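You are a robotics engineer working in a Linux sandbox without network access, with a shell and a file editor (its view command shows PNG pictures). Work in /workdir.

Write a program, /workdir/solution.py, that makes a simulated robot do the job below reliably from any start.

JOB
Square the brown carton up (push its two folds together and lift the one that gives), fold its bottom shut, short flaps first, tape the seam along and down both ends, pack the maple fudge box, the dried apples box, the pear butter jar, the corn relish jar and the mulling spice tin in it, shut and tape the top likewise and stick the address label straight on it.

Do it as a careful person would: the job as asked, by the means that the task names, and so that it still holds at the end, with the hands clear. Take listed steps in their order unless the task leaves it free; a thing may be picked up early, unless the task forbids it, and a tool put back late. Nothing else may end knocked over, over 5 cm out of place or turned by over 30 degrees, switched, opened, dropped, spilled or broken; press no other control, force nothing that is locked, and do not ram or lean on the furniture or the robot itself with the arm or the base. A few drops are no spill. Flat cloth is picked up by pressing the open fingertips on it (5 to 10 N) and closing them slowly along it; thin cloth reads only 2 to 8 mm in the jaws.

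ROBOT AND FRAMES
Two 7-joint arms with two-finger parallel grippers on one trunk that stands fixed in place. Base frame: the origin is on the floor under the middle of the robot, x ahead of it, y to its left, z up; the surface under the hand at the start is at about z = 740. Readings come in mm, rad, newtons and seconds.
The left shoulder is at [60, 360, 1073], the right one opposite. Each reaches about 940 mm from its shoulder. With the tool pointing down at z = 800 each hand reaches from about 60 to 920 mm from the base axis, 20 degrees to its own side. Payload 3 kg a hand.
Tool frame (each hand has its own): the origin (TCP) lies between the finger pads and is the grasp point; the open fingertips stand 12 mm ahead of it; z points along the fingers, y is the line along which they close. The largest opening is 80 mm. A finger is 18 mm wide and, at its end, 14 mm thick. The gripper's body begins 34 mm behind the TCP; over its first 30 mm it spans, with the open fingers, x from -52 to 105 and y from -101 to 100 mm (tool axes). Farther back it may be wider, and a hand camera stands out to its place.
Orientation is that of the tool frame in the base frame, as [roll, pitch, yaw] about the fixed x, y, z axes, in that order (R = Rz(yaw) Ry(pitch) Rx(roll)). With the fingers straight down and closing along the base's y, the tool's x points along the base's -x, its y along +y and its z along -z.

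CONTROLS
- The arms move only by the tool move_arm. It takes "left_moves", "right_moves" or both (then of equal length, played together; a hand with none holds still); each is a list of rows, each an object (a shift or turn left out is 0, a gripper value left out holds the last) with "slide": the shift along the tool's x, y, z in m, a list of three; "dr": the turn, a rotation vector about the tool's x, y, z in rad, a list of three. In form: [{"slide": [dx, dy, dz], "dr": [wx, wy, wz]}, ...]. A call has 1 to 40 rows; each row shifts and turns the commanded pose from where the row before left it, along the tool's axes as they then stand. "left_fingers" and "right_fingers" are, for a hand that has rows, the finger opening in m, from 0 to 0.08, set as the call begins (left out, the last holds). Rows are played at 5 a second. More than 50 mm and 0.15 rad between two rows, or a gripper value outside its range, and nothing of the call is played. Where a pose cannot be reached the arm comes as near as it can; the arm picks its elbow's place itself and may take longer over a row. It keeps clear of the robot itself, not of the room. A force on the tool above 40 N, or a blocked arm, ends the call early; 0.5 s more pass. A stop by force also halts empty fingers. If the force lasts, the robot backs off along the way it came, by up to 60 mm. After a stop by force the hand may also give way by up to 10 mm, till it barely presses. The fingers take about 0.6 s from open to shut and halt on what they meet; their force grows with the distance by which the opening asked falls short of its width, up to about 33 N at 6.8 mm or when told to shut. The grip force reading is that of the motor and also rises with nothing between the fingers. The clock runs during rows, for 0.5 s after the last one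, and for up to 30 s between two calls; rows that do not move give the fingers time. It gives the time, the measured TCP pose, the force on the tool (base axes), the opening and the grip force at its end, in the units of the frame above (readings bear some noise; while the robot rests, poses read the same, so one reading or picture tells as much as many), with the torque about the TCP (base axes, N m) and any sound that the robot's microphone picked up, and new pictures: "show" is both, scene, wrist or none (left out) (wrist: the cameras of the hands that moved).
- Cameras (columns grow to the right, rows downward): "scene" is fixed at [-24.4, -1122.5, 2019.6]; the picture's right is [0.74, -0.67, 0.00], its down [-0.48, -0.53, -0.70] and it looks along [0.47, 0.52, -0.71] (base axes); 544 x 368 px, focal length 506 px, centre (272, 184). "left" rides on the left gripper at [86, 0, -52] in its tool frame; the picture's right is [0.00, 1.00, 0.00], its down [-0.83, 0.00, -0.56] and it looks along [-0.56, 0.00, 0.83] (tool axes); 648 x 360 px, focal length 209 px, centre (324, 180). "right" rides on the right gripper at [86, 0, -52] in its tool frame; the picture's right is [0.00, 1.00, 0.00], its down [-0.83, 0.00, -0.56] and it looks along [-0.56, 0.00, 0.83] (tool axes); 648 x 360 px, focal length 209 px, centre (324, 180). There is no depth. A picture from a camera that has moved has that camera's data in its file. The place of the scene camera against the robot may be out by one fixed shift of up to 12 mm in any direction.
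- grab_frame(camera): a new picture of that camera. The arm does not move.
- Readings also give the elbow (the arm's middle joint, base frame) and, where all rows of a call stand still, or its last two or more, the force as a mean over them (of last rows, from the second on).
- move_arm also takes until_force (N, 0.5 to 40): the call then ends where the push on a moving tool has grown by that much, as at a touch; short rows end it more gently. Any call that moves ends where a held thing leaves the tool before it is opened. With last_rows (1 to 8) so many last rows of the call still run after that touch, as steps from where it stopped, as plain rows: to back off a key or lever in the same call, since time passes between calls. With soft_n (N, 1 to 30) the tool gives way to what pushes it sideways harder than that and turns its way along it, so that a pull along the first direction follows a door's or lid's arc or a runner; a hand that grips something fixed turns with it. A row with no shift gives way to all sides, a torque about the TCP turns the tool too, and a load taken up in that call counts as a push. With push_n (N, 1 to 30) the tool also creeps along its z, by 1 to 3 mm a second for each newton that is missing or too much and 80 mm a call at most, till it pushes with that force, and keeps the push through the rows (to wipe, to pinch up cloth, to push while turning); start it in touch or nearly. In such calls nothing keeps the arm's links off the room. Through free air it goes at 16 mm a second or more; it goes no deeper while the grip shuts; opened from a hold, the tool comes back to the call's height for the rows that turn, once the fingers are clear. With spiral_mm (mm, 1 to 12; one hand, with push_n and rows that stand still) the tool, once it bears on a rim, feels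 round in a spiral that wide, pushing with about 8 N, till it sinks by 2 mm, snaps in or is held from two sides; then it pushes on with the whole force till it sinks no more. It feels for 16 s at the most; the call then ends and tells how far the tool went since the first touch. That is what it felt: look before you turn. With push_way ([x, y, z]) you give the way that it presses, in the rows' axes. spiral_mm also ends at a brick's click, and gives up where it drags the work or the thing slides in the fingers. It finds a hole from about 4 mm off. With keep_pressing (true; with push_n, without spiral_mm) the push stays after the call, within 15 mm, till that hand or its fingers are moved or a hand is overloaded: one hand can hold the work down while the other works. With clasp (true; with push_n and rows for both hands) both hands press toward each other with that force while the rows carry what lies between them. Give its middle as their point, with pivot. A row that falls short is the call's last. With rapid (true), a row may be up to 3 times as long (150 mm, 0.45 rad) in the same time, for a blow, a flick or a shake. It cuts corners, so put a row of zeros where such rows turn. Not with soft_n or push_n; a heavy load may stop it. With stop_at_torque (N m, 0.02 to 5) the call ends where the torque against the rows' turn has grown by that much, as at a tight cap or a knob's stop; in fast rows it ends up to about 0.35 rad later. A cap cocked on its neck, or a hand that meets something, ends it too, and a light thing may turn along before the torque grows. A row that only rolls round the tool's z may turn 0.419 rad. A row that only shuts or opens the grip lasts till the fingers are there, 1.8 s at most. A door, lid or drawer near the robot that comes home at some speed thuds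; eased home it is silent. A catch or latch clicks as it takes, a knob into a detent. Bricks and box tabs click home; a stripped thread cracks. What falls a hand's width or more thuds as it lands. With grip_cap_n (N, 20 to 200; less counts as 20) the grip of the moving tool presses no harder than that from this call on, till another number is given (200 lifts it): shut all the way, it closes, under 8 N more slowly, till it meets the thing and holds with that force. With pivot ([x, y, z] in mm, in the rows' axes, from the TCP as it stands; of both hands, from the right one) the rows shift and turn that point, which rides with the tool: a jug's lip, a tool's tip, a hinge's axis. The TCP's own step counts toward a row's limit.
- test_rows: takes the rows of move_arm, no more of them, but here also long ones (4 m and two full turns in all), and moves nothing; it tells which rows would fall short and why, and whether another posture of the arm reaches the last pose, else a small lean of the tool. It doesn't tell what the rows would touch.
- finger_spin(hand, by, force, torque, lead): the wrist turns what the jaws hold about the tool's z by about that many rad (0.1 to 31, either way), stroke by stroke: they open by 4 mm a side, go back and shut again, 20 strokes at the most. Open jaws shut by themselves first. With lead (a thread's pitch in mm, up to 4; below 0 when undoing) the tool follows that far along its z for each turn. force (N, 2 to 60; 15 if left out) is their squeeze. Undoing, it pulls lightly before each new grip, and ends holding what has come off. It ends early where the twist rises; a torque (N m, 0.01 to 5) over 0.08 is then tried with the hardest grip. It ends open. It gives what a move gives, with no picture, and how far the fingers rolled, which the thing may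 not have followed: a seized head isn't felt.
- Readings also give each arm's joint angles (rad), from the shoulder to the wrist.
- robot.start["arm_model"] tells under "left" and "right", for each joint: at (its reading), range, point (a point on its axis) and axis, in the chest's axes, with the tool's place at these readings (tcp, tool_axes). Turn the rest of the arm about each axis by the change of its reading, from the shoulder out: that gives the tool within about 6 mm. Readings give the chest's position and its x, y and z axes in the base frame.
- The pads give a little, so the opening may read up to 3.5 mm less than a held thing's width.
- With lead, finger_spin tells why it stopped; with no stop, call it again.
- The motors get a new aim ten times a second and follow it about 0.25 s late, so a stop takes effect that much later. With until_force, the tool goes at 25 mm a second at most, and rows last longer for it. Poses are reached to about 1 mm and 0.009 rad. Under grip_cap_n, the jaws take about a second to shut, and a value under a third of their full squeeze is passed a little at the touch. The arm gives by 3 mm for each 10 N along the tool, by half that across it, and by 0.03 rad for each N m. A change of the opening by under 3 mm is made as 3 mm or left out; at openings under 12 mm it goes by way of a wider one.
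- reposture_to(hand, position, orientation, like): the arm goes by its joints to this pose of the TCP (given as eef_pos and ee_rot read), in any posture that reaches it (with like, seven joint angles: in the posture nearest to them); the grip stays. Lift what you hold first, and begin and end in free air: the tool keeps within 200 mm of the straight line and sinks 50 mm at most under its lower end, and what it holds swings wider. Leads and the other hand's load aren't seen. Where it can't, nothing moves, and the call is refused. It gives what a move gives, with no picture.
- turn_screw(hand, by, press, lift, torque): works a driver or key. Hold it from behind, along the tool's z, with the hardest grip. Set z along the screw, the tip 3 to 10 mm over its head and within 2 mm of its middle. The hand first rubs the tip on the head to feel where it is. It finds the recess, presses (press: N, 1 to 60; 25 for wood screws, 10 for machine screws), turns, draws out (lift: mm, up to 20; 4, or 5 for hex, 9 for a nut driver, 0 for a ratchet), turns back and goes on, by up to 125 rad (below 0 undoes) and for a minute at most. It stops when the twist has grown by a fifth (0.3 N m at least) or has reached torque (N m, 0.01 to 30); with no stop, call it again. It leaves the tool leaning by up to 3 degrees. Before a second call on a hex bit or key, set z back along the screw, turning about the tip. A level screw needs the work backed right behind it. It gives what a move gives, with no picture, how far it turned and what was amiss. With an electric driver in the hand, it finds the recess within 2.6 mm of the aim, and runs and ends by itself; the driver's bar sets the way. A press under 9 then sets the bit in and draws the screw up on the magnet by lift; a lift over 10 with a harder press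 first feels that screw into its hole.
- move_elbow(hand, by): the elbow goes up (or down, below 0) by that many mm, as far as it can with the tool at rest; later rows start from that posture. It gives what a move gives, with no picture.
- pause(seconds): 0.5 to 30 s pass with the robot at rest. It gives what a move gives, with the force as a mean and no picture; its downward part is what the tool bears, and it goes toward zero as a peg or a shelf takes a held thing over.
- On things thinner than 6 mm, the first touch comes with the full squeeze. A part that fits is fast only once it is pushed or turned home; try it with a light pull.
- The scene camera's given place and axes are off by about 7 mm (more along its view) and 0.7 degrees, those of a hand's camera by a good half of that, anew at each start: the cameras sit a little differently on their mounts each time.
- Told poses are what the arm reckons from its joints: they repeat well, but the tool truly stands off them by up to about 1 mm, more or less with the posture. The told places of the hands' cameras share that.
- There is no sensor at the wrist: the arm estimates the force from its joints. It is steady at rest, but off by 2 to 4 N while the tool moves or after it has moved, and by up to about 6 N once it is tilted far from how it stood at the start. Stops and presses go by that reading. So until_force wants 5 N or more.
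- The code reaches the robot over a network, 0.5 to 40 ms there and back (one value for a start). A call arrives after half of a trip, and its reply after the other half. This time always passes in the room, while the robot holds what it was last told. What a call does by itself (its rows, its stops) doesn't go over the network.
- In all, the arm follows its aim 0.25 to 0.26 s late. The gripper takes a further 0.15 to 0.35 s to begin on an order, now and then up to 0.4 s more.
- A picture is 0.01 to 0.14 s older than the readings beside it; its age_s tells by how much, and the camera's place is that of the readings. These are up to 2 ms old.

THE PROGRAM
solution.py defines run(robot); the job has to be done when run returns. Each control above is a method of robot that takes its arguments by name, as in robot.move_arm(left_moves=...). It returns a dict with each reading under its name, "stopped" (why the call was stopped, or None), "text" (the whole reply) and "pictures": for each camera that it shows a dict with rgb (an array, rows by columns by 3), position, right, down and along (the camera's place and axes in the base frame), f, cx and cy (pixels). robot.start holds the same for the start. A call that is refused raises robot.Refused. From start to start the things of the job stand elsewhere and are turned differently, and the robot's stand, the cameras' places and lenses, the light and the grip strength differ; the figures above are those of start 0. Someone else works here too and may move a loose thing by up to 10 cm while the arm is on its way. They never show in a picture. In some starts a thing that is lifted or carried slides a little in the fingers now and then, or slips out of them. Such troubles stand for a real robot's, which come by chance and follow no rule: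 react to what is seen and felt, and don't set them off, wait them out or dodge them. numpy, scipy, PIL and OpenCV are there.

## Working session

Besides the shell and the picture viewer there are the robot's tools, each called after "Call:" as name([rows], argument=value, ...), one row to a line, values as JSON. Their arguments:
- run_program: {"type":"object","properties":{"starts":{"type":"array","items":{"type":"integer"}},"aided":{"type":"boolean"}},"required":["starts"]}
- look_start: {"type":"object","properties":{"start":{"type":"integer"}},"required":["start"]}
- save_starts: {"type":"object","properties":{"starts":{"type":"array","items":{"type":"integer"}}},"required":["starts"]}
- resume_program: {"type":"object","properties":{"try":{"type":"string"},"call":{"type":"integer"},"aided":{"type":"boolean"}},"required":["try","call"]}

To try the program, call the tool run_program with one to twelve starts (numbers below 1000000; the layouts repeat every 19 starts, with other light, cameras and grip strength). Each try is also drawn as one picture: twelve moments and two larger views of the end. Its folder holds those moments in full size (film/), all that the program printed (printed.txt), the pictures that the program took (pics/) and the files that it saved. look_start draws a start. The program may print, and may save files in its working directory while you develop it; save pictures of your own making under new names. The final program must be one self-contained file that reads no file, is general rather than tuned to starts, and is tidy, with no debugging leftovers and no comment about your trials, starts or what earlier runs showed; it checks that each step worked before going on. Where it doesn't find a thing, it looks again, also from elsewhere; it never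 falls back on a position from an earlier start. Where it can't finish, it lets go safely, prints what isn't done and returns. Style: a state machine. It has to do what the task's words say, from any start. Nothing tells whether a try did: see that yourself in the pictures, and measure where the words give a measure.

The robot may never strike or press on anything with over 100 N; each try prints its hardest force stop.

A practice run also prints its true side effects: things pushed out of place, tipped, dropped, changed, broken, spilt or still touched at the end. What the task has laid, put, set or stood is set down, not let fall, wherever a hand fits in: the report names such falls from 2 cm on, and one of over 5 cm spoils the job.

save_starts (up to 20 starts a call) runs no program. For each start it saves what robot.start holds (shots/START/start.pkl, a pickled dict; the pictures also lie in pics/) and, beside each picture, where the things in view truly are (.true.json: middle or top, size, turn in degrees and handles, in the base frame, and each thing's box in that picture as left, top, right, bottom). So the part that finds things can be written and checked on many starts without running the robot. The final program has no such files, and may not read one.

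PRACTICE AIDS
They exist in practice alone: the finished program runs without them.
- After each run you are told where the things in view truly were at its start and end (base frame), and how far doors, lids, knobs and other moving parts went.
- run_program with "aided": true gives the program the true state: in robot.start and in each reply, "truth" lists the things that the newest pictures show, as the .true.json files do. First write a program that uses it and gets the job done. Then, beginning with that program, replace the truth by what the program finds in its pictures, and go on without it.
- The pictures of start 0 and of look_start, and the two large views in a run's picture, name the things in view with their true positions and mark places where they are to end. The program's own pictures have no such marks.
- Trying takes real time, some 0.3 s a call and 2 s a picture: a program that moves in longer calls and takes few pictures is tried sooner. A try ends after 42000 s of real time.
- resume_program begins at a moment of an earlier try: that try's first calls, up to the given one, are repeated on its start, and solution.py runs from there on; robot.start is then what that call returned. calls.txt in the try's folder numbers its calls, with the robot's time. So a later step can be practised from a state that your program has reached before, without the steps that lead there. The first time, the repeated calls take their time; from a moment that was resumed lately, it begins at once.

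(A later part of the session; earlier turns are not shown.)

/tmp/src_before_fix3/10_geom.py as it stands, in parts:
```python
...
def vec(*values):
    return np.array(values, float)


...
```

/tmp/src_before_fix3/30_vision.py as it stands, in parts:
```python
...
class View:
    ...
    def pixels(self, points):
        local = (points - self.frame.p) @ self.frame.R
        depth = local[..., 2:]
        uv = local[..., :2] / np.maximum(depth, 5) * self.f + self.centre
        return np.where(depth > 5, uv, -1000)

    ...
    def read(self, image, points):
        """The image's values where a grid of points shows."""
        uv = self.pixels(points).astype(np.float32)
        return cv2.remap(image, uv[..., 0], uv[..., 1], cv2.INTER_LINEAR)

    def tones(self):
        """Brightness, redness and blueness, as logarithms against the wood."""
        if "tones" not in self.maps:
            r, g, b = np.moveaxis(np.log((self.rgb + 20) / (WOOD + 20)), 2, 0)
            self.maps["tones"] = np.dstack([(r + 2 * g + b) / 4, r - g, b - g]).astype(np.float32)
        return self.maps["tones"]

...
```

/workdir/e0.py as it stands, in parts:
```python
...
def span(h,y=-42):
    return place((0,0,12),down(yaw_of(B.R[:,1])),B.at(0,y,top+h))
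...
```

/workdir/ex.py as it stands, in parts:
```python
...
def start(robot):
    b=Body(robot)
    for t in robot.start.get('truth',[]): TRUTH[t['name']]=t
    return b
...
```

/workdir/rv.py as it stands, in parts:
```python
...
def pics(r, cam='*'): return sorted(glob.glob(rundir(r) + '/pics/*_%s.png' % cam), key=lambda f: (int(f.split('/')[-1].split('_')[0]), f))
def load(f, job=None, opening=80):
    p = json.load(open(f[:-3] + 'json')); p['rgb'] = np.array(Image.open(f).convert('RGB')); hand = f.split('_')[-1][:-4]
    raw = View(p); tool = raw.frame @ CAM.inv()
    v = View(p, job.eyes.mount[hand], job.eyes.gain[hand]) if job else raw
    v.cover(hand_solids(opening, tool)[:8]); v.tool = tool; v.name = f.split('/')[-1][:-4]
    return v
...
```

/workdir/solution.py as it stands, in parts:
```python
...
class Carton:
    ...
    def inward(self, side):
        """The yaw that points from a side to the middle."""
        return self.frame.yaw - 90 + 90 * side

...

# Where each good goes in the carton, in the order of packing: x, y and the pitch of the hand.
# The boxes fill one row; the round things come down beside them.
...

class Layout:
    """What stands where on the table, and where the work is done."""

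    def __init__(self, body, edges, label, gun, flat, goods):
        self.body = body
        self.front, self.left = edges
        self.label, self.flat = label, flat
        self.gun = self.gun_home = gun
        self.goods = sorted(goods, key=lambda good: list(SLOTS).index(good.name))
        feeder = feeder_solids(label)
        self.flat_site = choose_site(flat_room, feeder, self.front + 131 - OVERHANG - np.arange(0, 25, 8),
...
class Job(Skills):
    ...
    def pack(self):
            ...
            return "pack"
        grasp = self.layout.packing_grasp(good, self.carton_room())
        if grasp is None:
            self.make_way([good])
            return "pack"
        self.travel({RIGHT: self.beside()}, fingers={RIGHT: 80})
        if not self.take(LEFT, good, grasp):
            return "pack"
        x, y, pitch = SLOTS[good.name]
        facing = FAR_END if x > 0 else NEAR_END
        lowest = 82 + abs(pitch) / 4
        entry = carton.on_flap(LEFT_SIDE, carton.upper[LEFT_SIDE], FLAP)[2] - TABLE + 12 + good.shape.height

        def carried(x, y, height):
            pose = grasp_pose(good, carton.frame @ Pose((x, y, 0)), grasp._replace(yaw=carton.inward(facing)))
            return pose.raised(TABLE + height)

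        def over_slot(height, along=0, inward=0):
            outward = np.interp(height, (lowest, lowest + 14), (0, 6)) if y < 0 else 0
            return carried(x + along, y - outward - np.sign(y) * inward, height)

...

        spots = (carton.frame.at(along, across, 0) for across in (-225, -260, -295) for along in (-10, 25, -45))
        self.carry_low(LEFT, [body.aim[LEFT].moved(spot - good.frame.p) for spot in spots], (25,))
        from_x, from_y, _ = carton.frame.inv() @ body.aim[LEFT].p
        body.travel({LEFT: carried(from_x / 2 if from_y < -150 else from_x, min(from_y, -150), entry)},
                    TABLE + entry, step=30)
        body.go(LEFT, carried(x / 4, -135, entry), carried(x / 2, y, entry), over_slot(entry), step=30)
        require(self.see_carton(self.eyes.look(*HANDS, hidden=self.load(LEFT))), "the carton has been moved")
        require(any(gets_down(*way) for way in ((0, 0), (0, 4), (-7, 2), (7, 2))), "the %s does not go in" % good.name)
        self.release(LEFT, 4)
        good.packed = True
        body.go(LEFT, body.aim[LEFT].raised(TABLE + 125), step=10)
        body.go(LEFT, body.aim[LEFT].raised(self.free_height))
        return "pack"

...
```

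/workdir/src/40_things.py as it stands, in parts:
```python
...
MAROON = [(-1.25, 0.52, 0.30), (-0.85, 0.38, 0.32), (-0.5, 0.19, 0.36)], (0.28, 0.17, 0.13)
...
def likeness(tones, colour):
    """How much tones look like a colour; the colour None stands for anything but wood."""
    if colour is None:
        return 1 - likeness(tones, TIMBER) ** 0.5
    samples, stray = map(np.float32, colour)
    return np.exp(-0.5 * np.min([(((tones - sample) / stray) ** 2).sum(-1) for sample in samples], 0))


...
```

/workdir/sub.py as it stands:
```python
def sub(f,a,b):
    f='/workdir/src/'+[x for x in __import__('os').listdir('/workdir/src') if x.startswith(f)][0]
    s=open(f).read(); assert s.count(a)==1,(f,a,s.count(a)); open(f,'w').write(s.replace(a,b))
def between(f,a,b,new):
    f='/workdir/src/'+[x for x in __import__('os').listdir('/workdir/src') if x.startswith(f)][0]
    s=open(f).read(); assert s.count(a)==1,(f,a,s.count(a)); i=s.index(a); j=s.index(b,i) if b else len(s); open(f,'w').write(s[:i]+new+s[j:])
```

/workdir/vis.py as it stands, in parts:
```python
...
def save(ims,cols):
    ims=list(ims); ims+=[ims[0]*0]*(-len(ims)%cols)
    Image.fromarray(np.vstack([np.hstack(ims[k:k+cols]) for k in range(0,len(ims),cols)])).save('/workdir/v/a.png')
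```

View /workdir/ends.png

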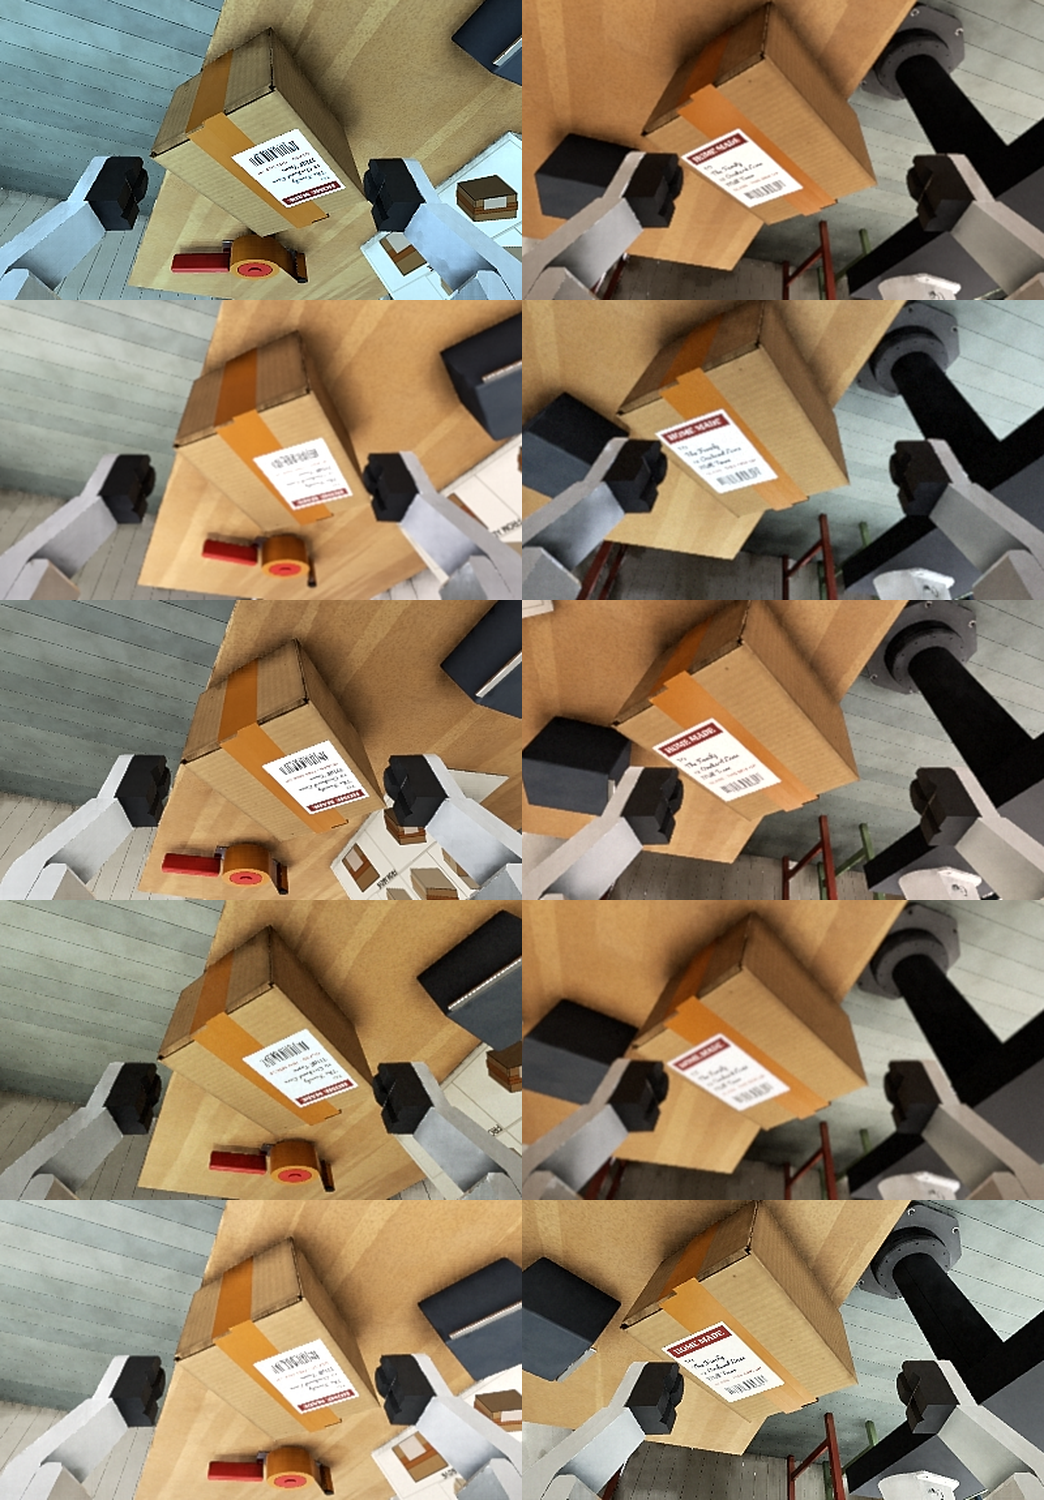

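```bash
cd /workdir && cat > inside.py <<'EOF'
import sys
from rv import *
# the last left-camera picture taken with the long flaps still out: the second-last run of five packing looks is followed by it
tiles=[]
for d in sys.argv[1:]:
    fs=[f for f in pics(d,'left')][1:]
    best=None
    for f in fs[len(fs)//2:]:
        v=load(f)
        if v.tool.p[2]<965: continue
        t=v.tones()
        c=v.pixels(vec(630,-70,780))
        if not (60<c[0]<590 and 40<c[1]<330): continue
        x,y=c.astype(int); win=t[max(0,y-45):y+45,x-60:x+60]
        g=np.float32(np.median(t[...,1]))
        s=(likeness(win,MAROON)>0.5).sum()*(win[...,1]-g<-0.35).sum()
        if best is None or s>best[0]: best=(s,f,x,y)
    s,f,x,y=best
    im=Image.open(f).convert('RGB').crop((x-80,y-60,x+80,y+60)).resize((400,300),Image.LANCZOS)
    a=np.array(im,float); a=255*(a/255)**0.6; a=a.astype(np.uint8).copy()
    cv2.putText(a,d[-3:]+' '+f[-12:-4],(4,16),0,0.5,(0,0,255),2); tiles.append(a)
while len(tiles)%3: tiles.append(tiles[0]*0)
Image.fromarray(np.vstack([np.hstack(tiles[i:i+3]) for i in range(0,len(tiles),3)])).save('/workdir/inside.png')
EOF
python3 inside.py 109_start200 109_start201 109_start203 109_start204 112_start205 112_start206 112_start207 112_start208 112_start209
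```

```text
(no output)
```

View /workdir/inside.png

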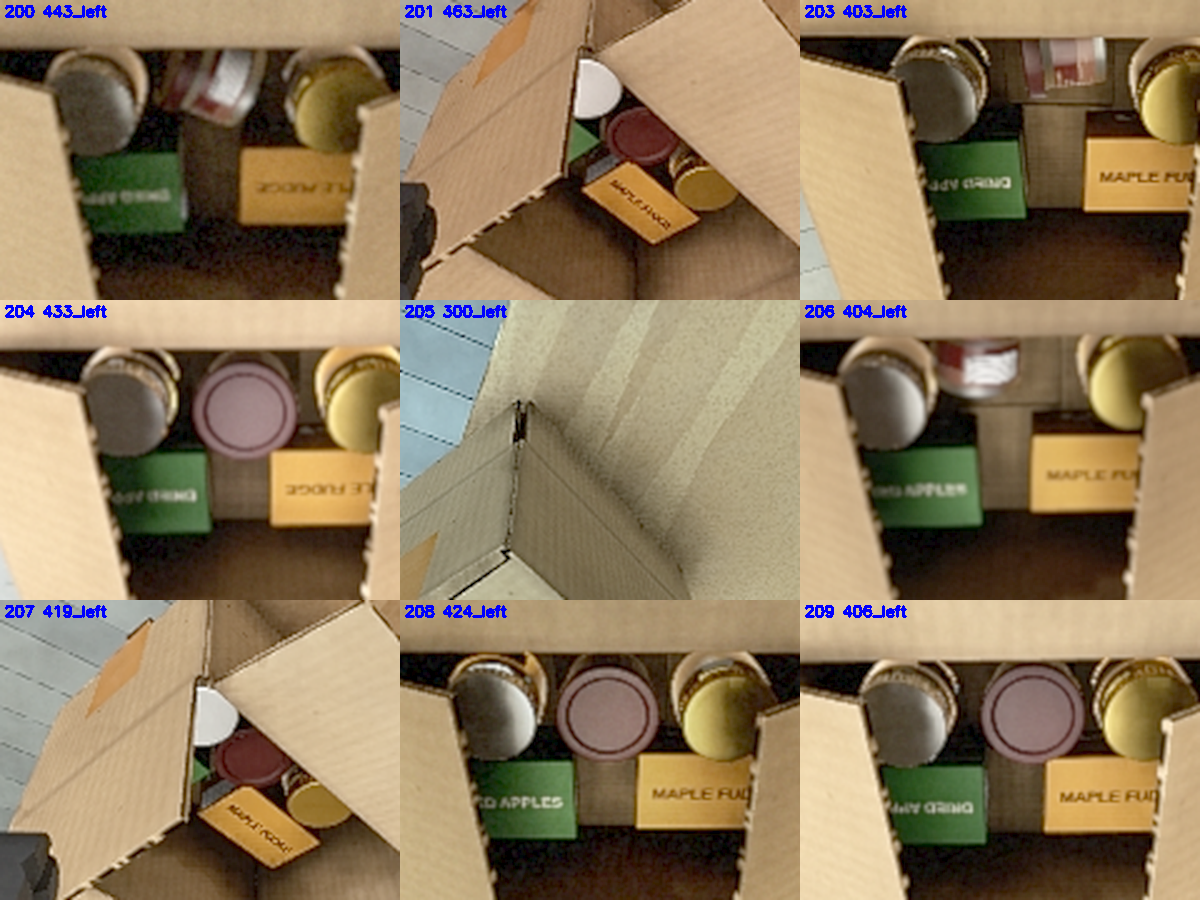

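```bash
cd /workdir && for r in 108_start96 107_start97 107_start99 107_start102; do echo $r; n=$(grep -n "== pack" runs/$r/log.txt | tail -2 | head -1 | cut -d: -f1); sed -n "$((n-6)),$((n-3))p;$((n+10)),$((n+17))p" runs/$r/log.txt | grep "#" | cut -c1-130; done; ls runs/108_start96/*.bin | xargs -n1 basename | tr '\n' ' '; sed -n 1,60p src/dbg.py
```

```text
108_start96
  #399 t=918 L[580 -16 852] e[-0.3 -0.8  0. ] F[-1.  -0.2 -0.3] w45.0 
  #400 t=920 L[578 -21 825] e[-0.1 -0.3 -0.2] F[ 1.7 -0.5  1.9] w45.0 
  #401 t=922 L[578 -21 826] e[-0.5 -0.5  0.2] F[ 0.  -1.7  2.1] w52.1 
  #402 t=923 L[578 -21 865] e[-0.6 -0.4 -0.3] F[-0.1 -0.3 -1.1] w52.1 
 >#414 see_carton [625.8 -61.5] 160.6 sk92 [-80   0 -77   0] true [-4.5 78.4 58. ] yaw-1 tilt90 ft-79 kb89 kt-77 kw92 lw87 rw87 sc
  #415 t=949 L[638 -37 920] e[ 1.  -0.4 -0.5] F[ 1.2 -1.6 -0.5] w53.3 
  #416 t=952 L[637 -36 850] e[ 0.2  0.3 -0.7] F[ 0.3 -1.9  1.3] w53.3 
  #417 t=954 L[637 -38 834] e[2.3 4.2 9.6] F[ 0.8 -0.9 -0.9] w53.3 stopped in row 9 (left hand): the force on the tool changed by 
  #418 t=956 L[636 -40 921] e[0.2 1.1 1. ] F[ 0.4  0.  -2.1] w53.3 
  #419 t=959 L[636 -41 850] e[ 0.  -0.7 -0.2] F[-0.4 -1.1  1.1] w53.3 
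  #420 t=962 L[634 -47 825] e[ 0.2 -0.4  0.7] F[1.1 0.3 2.6] w53.3 
  #421 t=963 L[634 -47 825] e[ 0.2 -0.5  0.2] F[ 0.3 -0.2  2.9] w58.3 
107_start97
  #334 t=812 L[588 -18 851] e[-0.2  0.5 -0.1] F[-1.6 -1.7 -1.1] w44.9 
  #335 t=815 L[586 -25 826] e[-0.1 -0.1  0.4] F[-0.4  0.2  0.4] w44.9 
  #336 t=817 L[586 -24 825] e[-0.2  0.2 -0.2] F[-1.2 -1.4  1. ] w52.0 
  #337 t=818 L[587 -24 864] e[ 0.2  0.2 -0.5] F[ 1.1 -3.3 -2. ] w52.0 
 >#349 see_carton [635.3 -63.4] 161.8 sk93 [-79   0 -77   0] true [-4.4 78.1 58. ] yaw+0 tilt90 ft-78 kb90 kt-78 kw92 lw87 rw87 sc
  #350 t=845 L[647 -39 919] e[ 0.8 -0.2 -1.4] F[-1.1 -4.  -3.3] w53.0 
  #351 t=849 L[646 -38 851] e[0.6 0.2 0.7] F[-0.9 -1.2 -1.5] w53.0 
  #352 t=851 L[644 -44 825] e[-0.1  0.1  0.6] F[ 1.2 -0.3  0.1] w53.0 
  #353 t=853 L[644 -44 826] e[-0.2 -0.   1. ] F[ 1.  -0.6 -1.3] w58.1 
  #354 t=854 L[644 -44 866] e[0.1 0.3 0.7] F[ 0.1 -1.3 -0.2] w58.1 
  #355 t=855 L[644 -44 975] e[0.1 0.1 0. ] F[-0.2 -2.  -2.2] w58.1 
107_start99
  #309 t=724 L[588 -22 853] e[0.3 0.2 1.1] F[ 0.4 -1.  -1. ] w45.0 
  #310 t=726 L[586 -27 826] e[0.6 0.9 1. ] F[1.4 0.2 0.7] w45.0 
  #311 t=728 L[586 -28 827] e[0.7 0.4 1.1] F[ 1.3 -1.2  1. ] w52.0 
  #312 t=729 L[586 -28 866] e[ 0.4 -0.2  0.7] F[ 0.1 -0.5 -0.7] w52.0 
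 >#324 see_carton [633.  -66.8] 161.9 sk93 [-77   0 -77   0] true [-4.  76.7 57. ] yaw+0 tilt90 ft-77 kb90 kt-77 kw92 lw87 rw87 sc
  #325 t=756 L[645 -42 919] e[ 1.2 -0.5 -0.7] F[ 0.6 -0.2  0.2] w52.8 
  #326 t=760 L[644 -42 850] e[ 0.4  0.1 -0.4] F[ 0.4 -1.8 -0.1] w53.0 
  #327 t=762 L[644 -43 835] e[ 1.9  4.8 10.7] F[-0.5 -0.3 -1.2] w53.0 stopped in row 9 (left hand): the force on the tool changed 
  #328 t=764 L[642 -44 920] e[ 0.1  1.2 -0.2] F[ 0.5  0.7 -1.4] w53.0 
  #329 t=767 L[642 -46 850] e[ 0.  -0.5 -0.1] F[ 0.  -0.6  0.1] w53.0 
  #330 t=769 L[640 -52 825] e[-0.3 -0.8  0.8] F[0.6 0.4 2.3] w53.0 
  #331 t=771 L[640 -52 825] e[-0.3 -0.8  0.3] F[ 0.3 -0.9  2.7] w58.0 
107_start102
  #327 t=766 L[570 -23 851] e[ 0.7  0.6 -0.4] F[-0.4 -0.5  0.3] w44.9 
  #328 t=769 L[568 -28 825] e[ 0.3  0.8 -0.9] F[0.3 0.7 1.8] w44.9 
  #329 t=770 L[568 -29 824] e[ 0.2  0.3 -1. ] F[-0.2 -0.6  1.6] w52.0 
  #330 t=771 L[568 -29 863] e[ 0.2  0.2 -1.7] F[ 0.1 -1.3  0. ] w52.0 
 >#342 see_carton [618.5 -66.7] 165.7 sk92 [-77   0 -78   0] true [-3.6 76.8 57. ] yaw-1 tilt90 ft-77 kb90 kt-78 kw92 lw87 rw87 sc
  #343 t=798 L[628 -41 920] e[ 0.7 -0.2  0.7] F[ 0.6 -0.4 -0.1] w52.4 
  #344 t=802 L[627 -41 850] e[ 0.1 -0.1 -0.3] F[ 0.1 -1.6  0.5] w52.4 
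  #345 t=804 L[625 -47 824] e[-0.4  0.3 -0.1] F[-0.1  0.3  1. ] w52.4 
  #346 t=806 L[625 -47 824] e[-0.5  0.1 -0.4] F[-1.  -1.1  0.3] w58.5 
  #347 t=807 L[625 -46 864] e[-0.7  0.5 -0.5] F[ 0.7  0.6 -0.6] w58.5 
  #348 t=808 L[626 -47 975] e[-0.3  0.3 -0.1] F[-0.6 -0.6 -0.4] w58.5 
ck_307_pack.bin ck_311_pack.bin ck_322_pack.bin ck_335_pack.bin ck_352_pack.bin ck_369_pack.bin ck_386_pack.bin ck_403_pack.bin ck_423_pack.bin ck_423_top_short.bin seen.bin 

# ---------------------------------------------------------------- debugging
import io, pickle, base64, zlib, time, traceback
np.set_printoptions(precision=1, suppress=True, linewidth=200)
CHECKPOINT, STOP_AT, HOOK = None, (), None
TRUTH, NOW, RECORDS = {}, {}, []
def log(*a):
    with open("log.txt", "a") as f: print(*a, file=f)
def short(n):
    w = n.split()[2:]
    return ("k" if w[0] == "back" else w[0][0]) + w[1][0]
class Spy:
    def __init__(s, robot, n=0):
        s.robot, s.n, s.start, s.Refused, s.t, s.last = robot, n, robot.start, robot.Refused, 0, ""
    def __getattr__(s, name):
        def call(**k):
            try: r = getattr(s.robot, name)(**k)
            finally: s.n += 1
            s.t = r.get("time_s", s.t)
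            if name == "grab_frame":
                if s.last != name: NOW.clear()
                for t in r.get("truth", []): TRUTH[t["name"]] = NOW[t["name"]] = t
                r["pictures"][k["camera"]]["n"] = s.n
            elif name == "test_rows":
                log("  #%d test" % s.n, r["text"][:80].replace("\n", " "))
            else:
                out = "  #%d t=%.0f" % (s.n, s.t) + (" repose" if name == "reposture_to" else "")
                for h in HANDS:
                    if h + "_moves" in k or k.get("hand") == h:
                        p = np.array(r[h + "_eef_pos"])
                        out += " %s%s e%s F%s w%.1f" % (h[0].upper(), np.round(p).astype(int), p - s.body.aim[h].p, np.array(r[h + "_contact_force"]), r[h + "_width"]) + (" g%.0f" % r[h + "_grasp_force"] if h + "_fingers" in k and r[h + "_grasp_force"] > 5 else "")
                known = ("time_s", "left_", "right_", "chest", "left joints", "right joints", "stops so far")
                log(out, " | ".join(l for l in r["text"].split("\n") if not l.startswith(known))[:260])
            s.last = name
            return r
        return call
class Packer(pickle.Pickler):
    def persistent_id(s, o):
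        if isinstance(o, Spy): return "SPY"
        if isinstance(o, type) and o.__name__ in globals() and o.__module__ == Pose.__module__: return o.__name__
def pack_obj(o):
    f = io.BytesIO(); Packer(f).dump(o); return zlib.compress(f.getvalue())
def unpack_obj(b, spy=None):
    u = pickle.Unpickler(io.BytesIO(zlib.decompress(b))); u.persistent_load = lambda k: spy if k == "SPY" else globals()[k]
    return u.load()
_develop = Eyes.develop
def develop(s, shot):
    v = _develop(s, shot); v.meta = (shot[1].get("n"), shot[0], v.frame, s.gain[shot[0]], np.packbits(v.free)); return v
Eyes.develop = develop
def flaps_now():
    return " ".join(sorted("%s%d" % (short(n), t["now"]) for n, t in NOW.items() if "now" in t and n.startswith("brown carton") and t["now"] != 0))
def off(name, frame, key="centre"):
    t = NOW.get(name)
    return "-" if not t else "%s yaw%+.0f tilt%d" % (frame.inv() @ vec(*(t[key][0] if key == "handles" else t[key])), wrap(t["yaw"] - frame.yaw, 180), t["tilt"])
SCORE = [0]
_fit = fit
def fit(*a, **k):
    r = _fit(*a, **k); SCORE[0] = r[1]; return r
def spy_on(name, tell):
```

```bash
cd /workdir && cat > retry.py <<'EOF'
import sys,re,glob
for d in sys.argv[1:]:
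    L=[l.split() for l in open(glob.glob('runs/%s*/calls.txt'%d)[0])]
    s=''.join('g' if l[3]=='grab_frame' else 'm' if l[3]=='move_arm' else 'o' for l in L)
    T=[float(l[1]) for l in L]
    out=[]
    for m in re.finditer(r'mgm{6,7}gg(m+)g',s):
        a,b=m.span(1)
        if a>len(s)*0.5: out.append('%d:%d'%(a,b-a))
    # overlapping matches
    out=['%d:%d'%(m.start(1),len(m.group(1))) for m in re.finditer(r'(?=mgm{5,7}gg(m+)g)',s) if m.start(1)>len(s)*0.5]
    print(d,' '.join(out))
EOF
python3 retry.py 107_start97 107_start99 109_start200 109_start201 109_start203 109_start204 112_start205 112_start206 112_start207 112_start208 112_start209; python3 - <<'EOF'
import re,glob
for f in sorted(glob.glob('/workdir/runs/10[5-8]_*/log.txt')):
    t=open(f).read().split('== pack')[1:]
    o=[]
    for part in t:
        part=part.split('== ')[0]
        m=re.search(r'see_good (\w+)',part); k=part.split('see_carton')[-1]
        if m and 'see_carton' in part: o.append(m.group(1)[:2]+str(k.count('the force on the tool changed')))
    print(f.split('/')[-2],' '.join(o))
EOF
```

```text
107_start97 281:8 298:8 315:8 332:8 349:7
107_start99 256:8 273:8 290:8 307:8 324:10
109_start200 301:8 318:8 335:8 352:8 369:10
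109_start201 370:8 390:8 407:7
109_start203 264:8 281:8 298:8 315:8 332:10
109_start204 297:8 313:8 330:8 347:8 364:7
112_start205 295:8 312:8 329:8 346:8 363:7
112_start206 264:8 281:8 298:8 315:8 332:10
112_start207 298:8 314:8 331:8 348:8 365:7
112_start208 277:8 294:8 311:8 354:7
112_start209 269:8 286:8 302:8 319:8 336:7
105_start64 ma0 dr0 pe0 co0 mu0
105_start71 ma0 dr0 pe1 pe0 co0 mu0
105_start72 ma0 dr0 pe0 co0 mu1
105_start73 ma0 dr0 pe0 co0 mu0
105_start74 ma0 dr0 pe1 co0 mu0
105_start75 ma0 dr0 pe0 co0 mu0
106_start58 
106_start59 ma0 dr0 dr0 dr0 dr0 pe0 co0 mu1
106_start63 
106_start79 ma0 dr0 pe0 co0 mu0
106_start80 ma0 dr0
106_start81 ma0 dr0 pe0 co0 mu0
107_start101 ma0 dr0 pe0 co0 mu0
107_start102 ma0 dr0 pe0 co0 mu0
107_start103 ma0 dr0 pe0 co0 mu1
107_start96 
107_start97 ma0 dr0 pe0 co0 mu0
107_start99 ma0 dr0 pe0 co0 mu1
108_start96 ma0 dr0 pe0 co0 mu1
```

```bash
cd /workdir && cat > e.py <<'EOF'
from sub import *
between('50','''# Where each good goes in the carton''','''

class Layout:''','''# Where each good goes in the carton, in the order of packing: x, y, the pitch of the hand and its swerve.
# The boxes fill one row; the round things come down beside them, swerving toward the wall on the way.
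SLOTS = {"maple fudge box": (-56, 24, 14, 0), "dried apples box": (59, 23, 12, 0),
         "pear butter jar": (-62, -25, 14, 6), "corn relish jar": (62, -25, 14, 6),
         "mulling spice tin": (-1, -21, -10, 3)}
# The ways tried into a slot: how far along the carton and how far inward.
SLOT_WAYS = ((0, 0), (0, 2), (0, 4), (-7, 2), (7, 2))
''')
sub('70','''        x, y, pitch = SLOTS[good.name]''','''        x, y, pitch, swerve = SLOTS[good.name]''')
sub('70','''            outward = np.interp(height, (lowest, lowest + 14), (0, 6)) if y < 0 else 0
            return carried(x + along, y - outward - np.sign(y) * inward, height)''','''            outward = np.interp(height, (lowest, lowest + 14), (0, swerve))
            return carried(x + along, y + np.sign(y) * (outward - inward), height)''')
sub('70','''for way in ((0, 0), (0, 4), (-7, 2), (7, 2))), "the''','''for way in SLOT_WAYS), "the''')
EOF
python3 e.py && cat src/[0-9]*.py > solution.py && cp solution.py final_v3.py && python3 -c "
import ast;s=open('solution.py').read();ast.parse(s);print(len(s.splitlines()),max(map(len,s.splitlines())))"; diff final_v2.py final_v3.py; grep -n -B2 -A3 "^class Layout" solution.py
```

```text
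2456 119
1108,1112c1108,1114
< # Where each good goes in the carton, in the order of packing: x, y and the pitch of the hand.
< # The boxes fill one row; the round things come down beside them.
< SLOTS = {"maple fudge box": (-56, 24, 14), "dried apples box": (59, 23, 12),
<          "pear butter jar": (-62, -25, 14), "corn relish jar": (62, -25, 14),
<          "mulling spice tin": (-1, -21, -10)}
---
> # Where each good goes in the carton, in the order of packing: x, y, the pitch of the hand and its swerve.
> # The boxes fill one row; the round things come down beside them, swerving toward the wall on the way.
> SLOTS = {"maple fudge box": (-56, 24, 14, 0), "dried apples box": (59, 23, 12, 0),
>          "pear butter jar": (-62, -25, 14, 6), "corn relish jar": (62, -25, 14, 6),
>          "mulling spice tin": (-1, -21, -10, 3)}
> # The ways tried into a slot: how far along the carton and how far inward.
> SLOT_WAYS = ((0, 0), (0, 2), (0, 4), (-7, 2), (7, 2))
2321c2323
<         x, y, pitch = SLOTS[good.name]
---
>         x, y, pitch, swerve = SLOTS[good.name]
2331,2332c2333,2334
<             outward = np.interp(height, (lowest, lowest + 14), (0, 6)) if y < 0 else 0
<             return carried(x + along, y - outward - np.sign(y) * inward, height)
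---
>             outward = np.interp(height, (lowest, lowest + 14), (0, swerve))
>             return carried(x + along, y + np.sign(y) * (outward - inward), height)
2348c2350
<         require(any(gets_down(*way) for way in ((0, 0), (0, 4), (-7, 2), (7, 2))), "the %s does not go in" % good.name)
---
>         require(any(gets_down(*way) for way in SLOT_WAYS), "the %s does not go in" % good.name)
1115-
1116-
1117:class Layout:
1118-    """What stands where on the table, and where the work is done."""
1119-
1120-    def __init__(self, body, edges, label, gun, flat, goods):
```

```bash
cd /workdir && cmp solution.py final_v3.py && echo same && diff final_v2.py final_v3.py; wc solution.py; python3 -c "import ast;ast.parse(open('solution.py').read())"
```

```text
same
1108,1112c1108,1114
< # Where each good goes in the carton, in the order of packing: x, y and the pitch of the hand.
< # The boxes fill one row; the round things come down beside them.
< SLOTS = {"maple fudge box": (-56, 24, 14), "dried apples box": (59, 23, 12),
<          "pear butter jar": (-62, -25, 14), "corn relish jar": (62, -25, 14),
<          "mulling spice tin": (-1, -21, -10)}
---
> # Where each good goes in the carton, in the order of packing: x, y, the pitch of the hand and its swerve.
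> # The boxes fill one row; the round things come down beside them, swerving toward the wall on the way.
> SLOTS = {"maple fudge box": (-56, 24, 14, 0), "dried apples box": (59, 23, 12, 0),
>          "pear butter jar": (-62, -25, 14, 6), "corn relish jar": (62, -25, 14, 6),
>          "mulling spice tin": (-1, -21, -10, 3)}
> # The ways tried into a slot: how far along the carton and how far inward.
> SLOT_WAYS = ((0, 0), (0, 2), (0, 4), (-7, 2), (7, 2))
2321c2323
<         x, y, pitch = SLOTS[good.name]
---
>         x, y, pitch, swerve = SLOTS[good.name]
2331,2332c2333,2334
<             outward = np.interp(height, (lowest, lowest + 14), (0, 6)) if y < 0 else 0
<             return carried(x + along, y - outward - np.sign(y) * inward, height)
---
>             outward = np.interp(height, (lowest, lowest + 14), (0, swerve))
>             return carried(x + along, y + np.sign(y) * (outward - inward), height)
2348c2350
<         require(any(gets_down(*way) for way in ((0, 0), (0, 4), (-7, 2), (7, 2))), "the %s does not go in" % good.name)
---
>         require(any(gets_down(*way) for way in SLOT_WAYS), "the %s does not go in" % good.name)
  2456  14097 118739 solution.py
```

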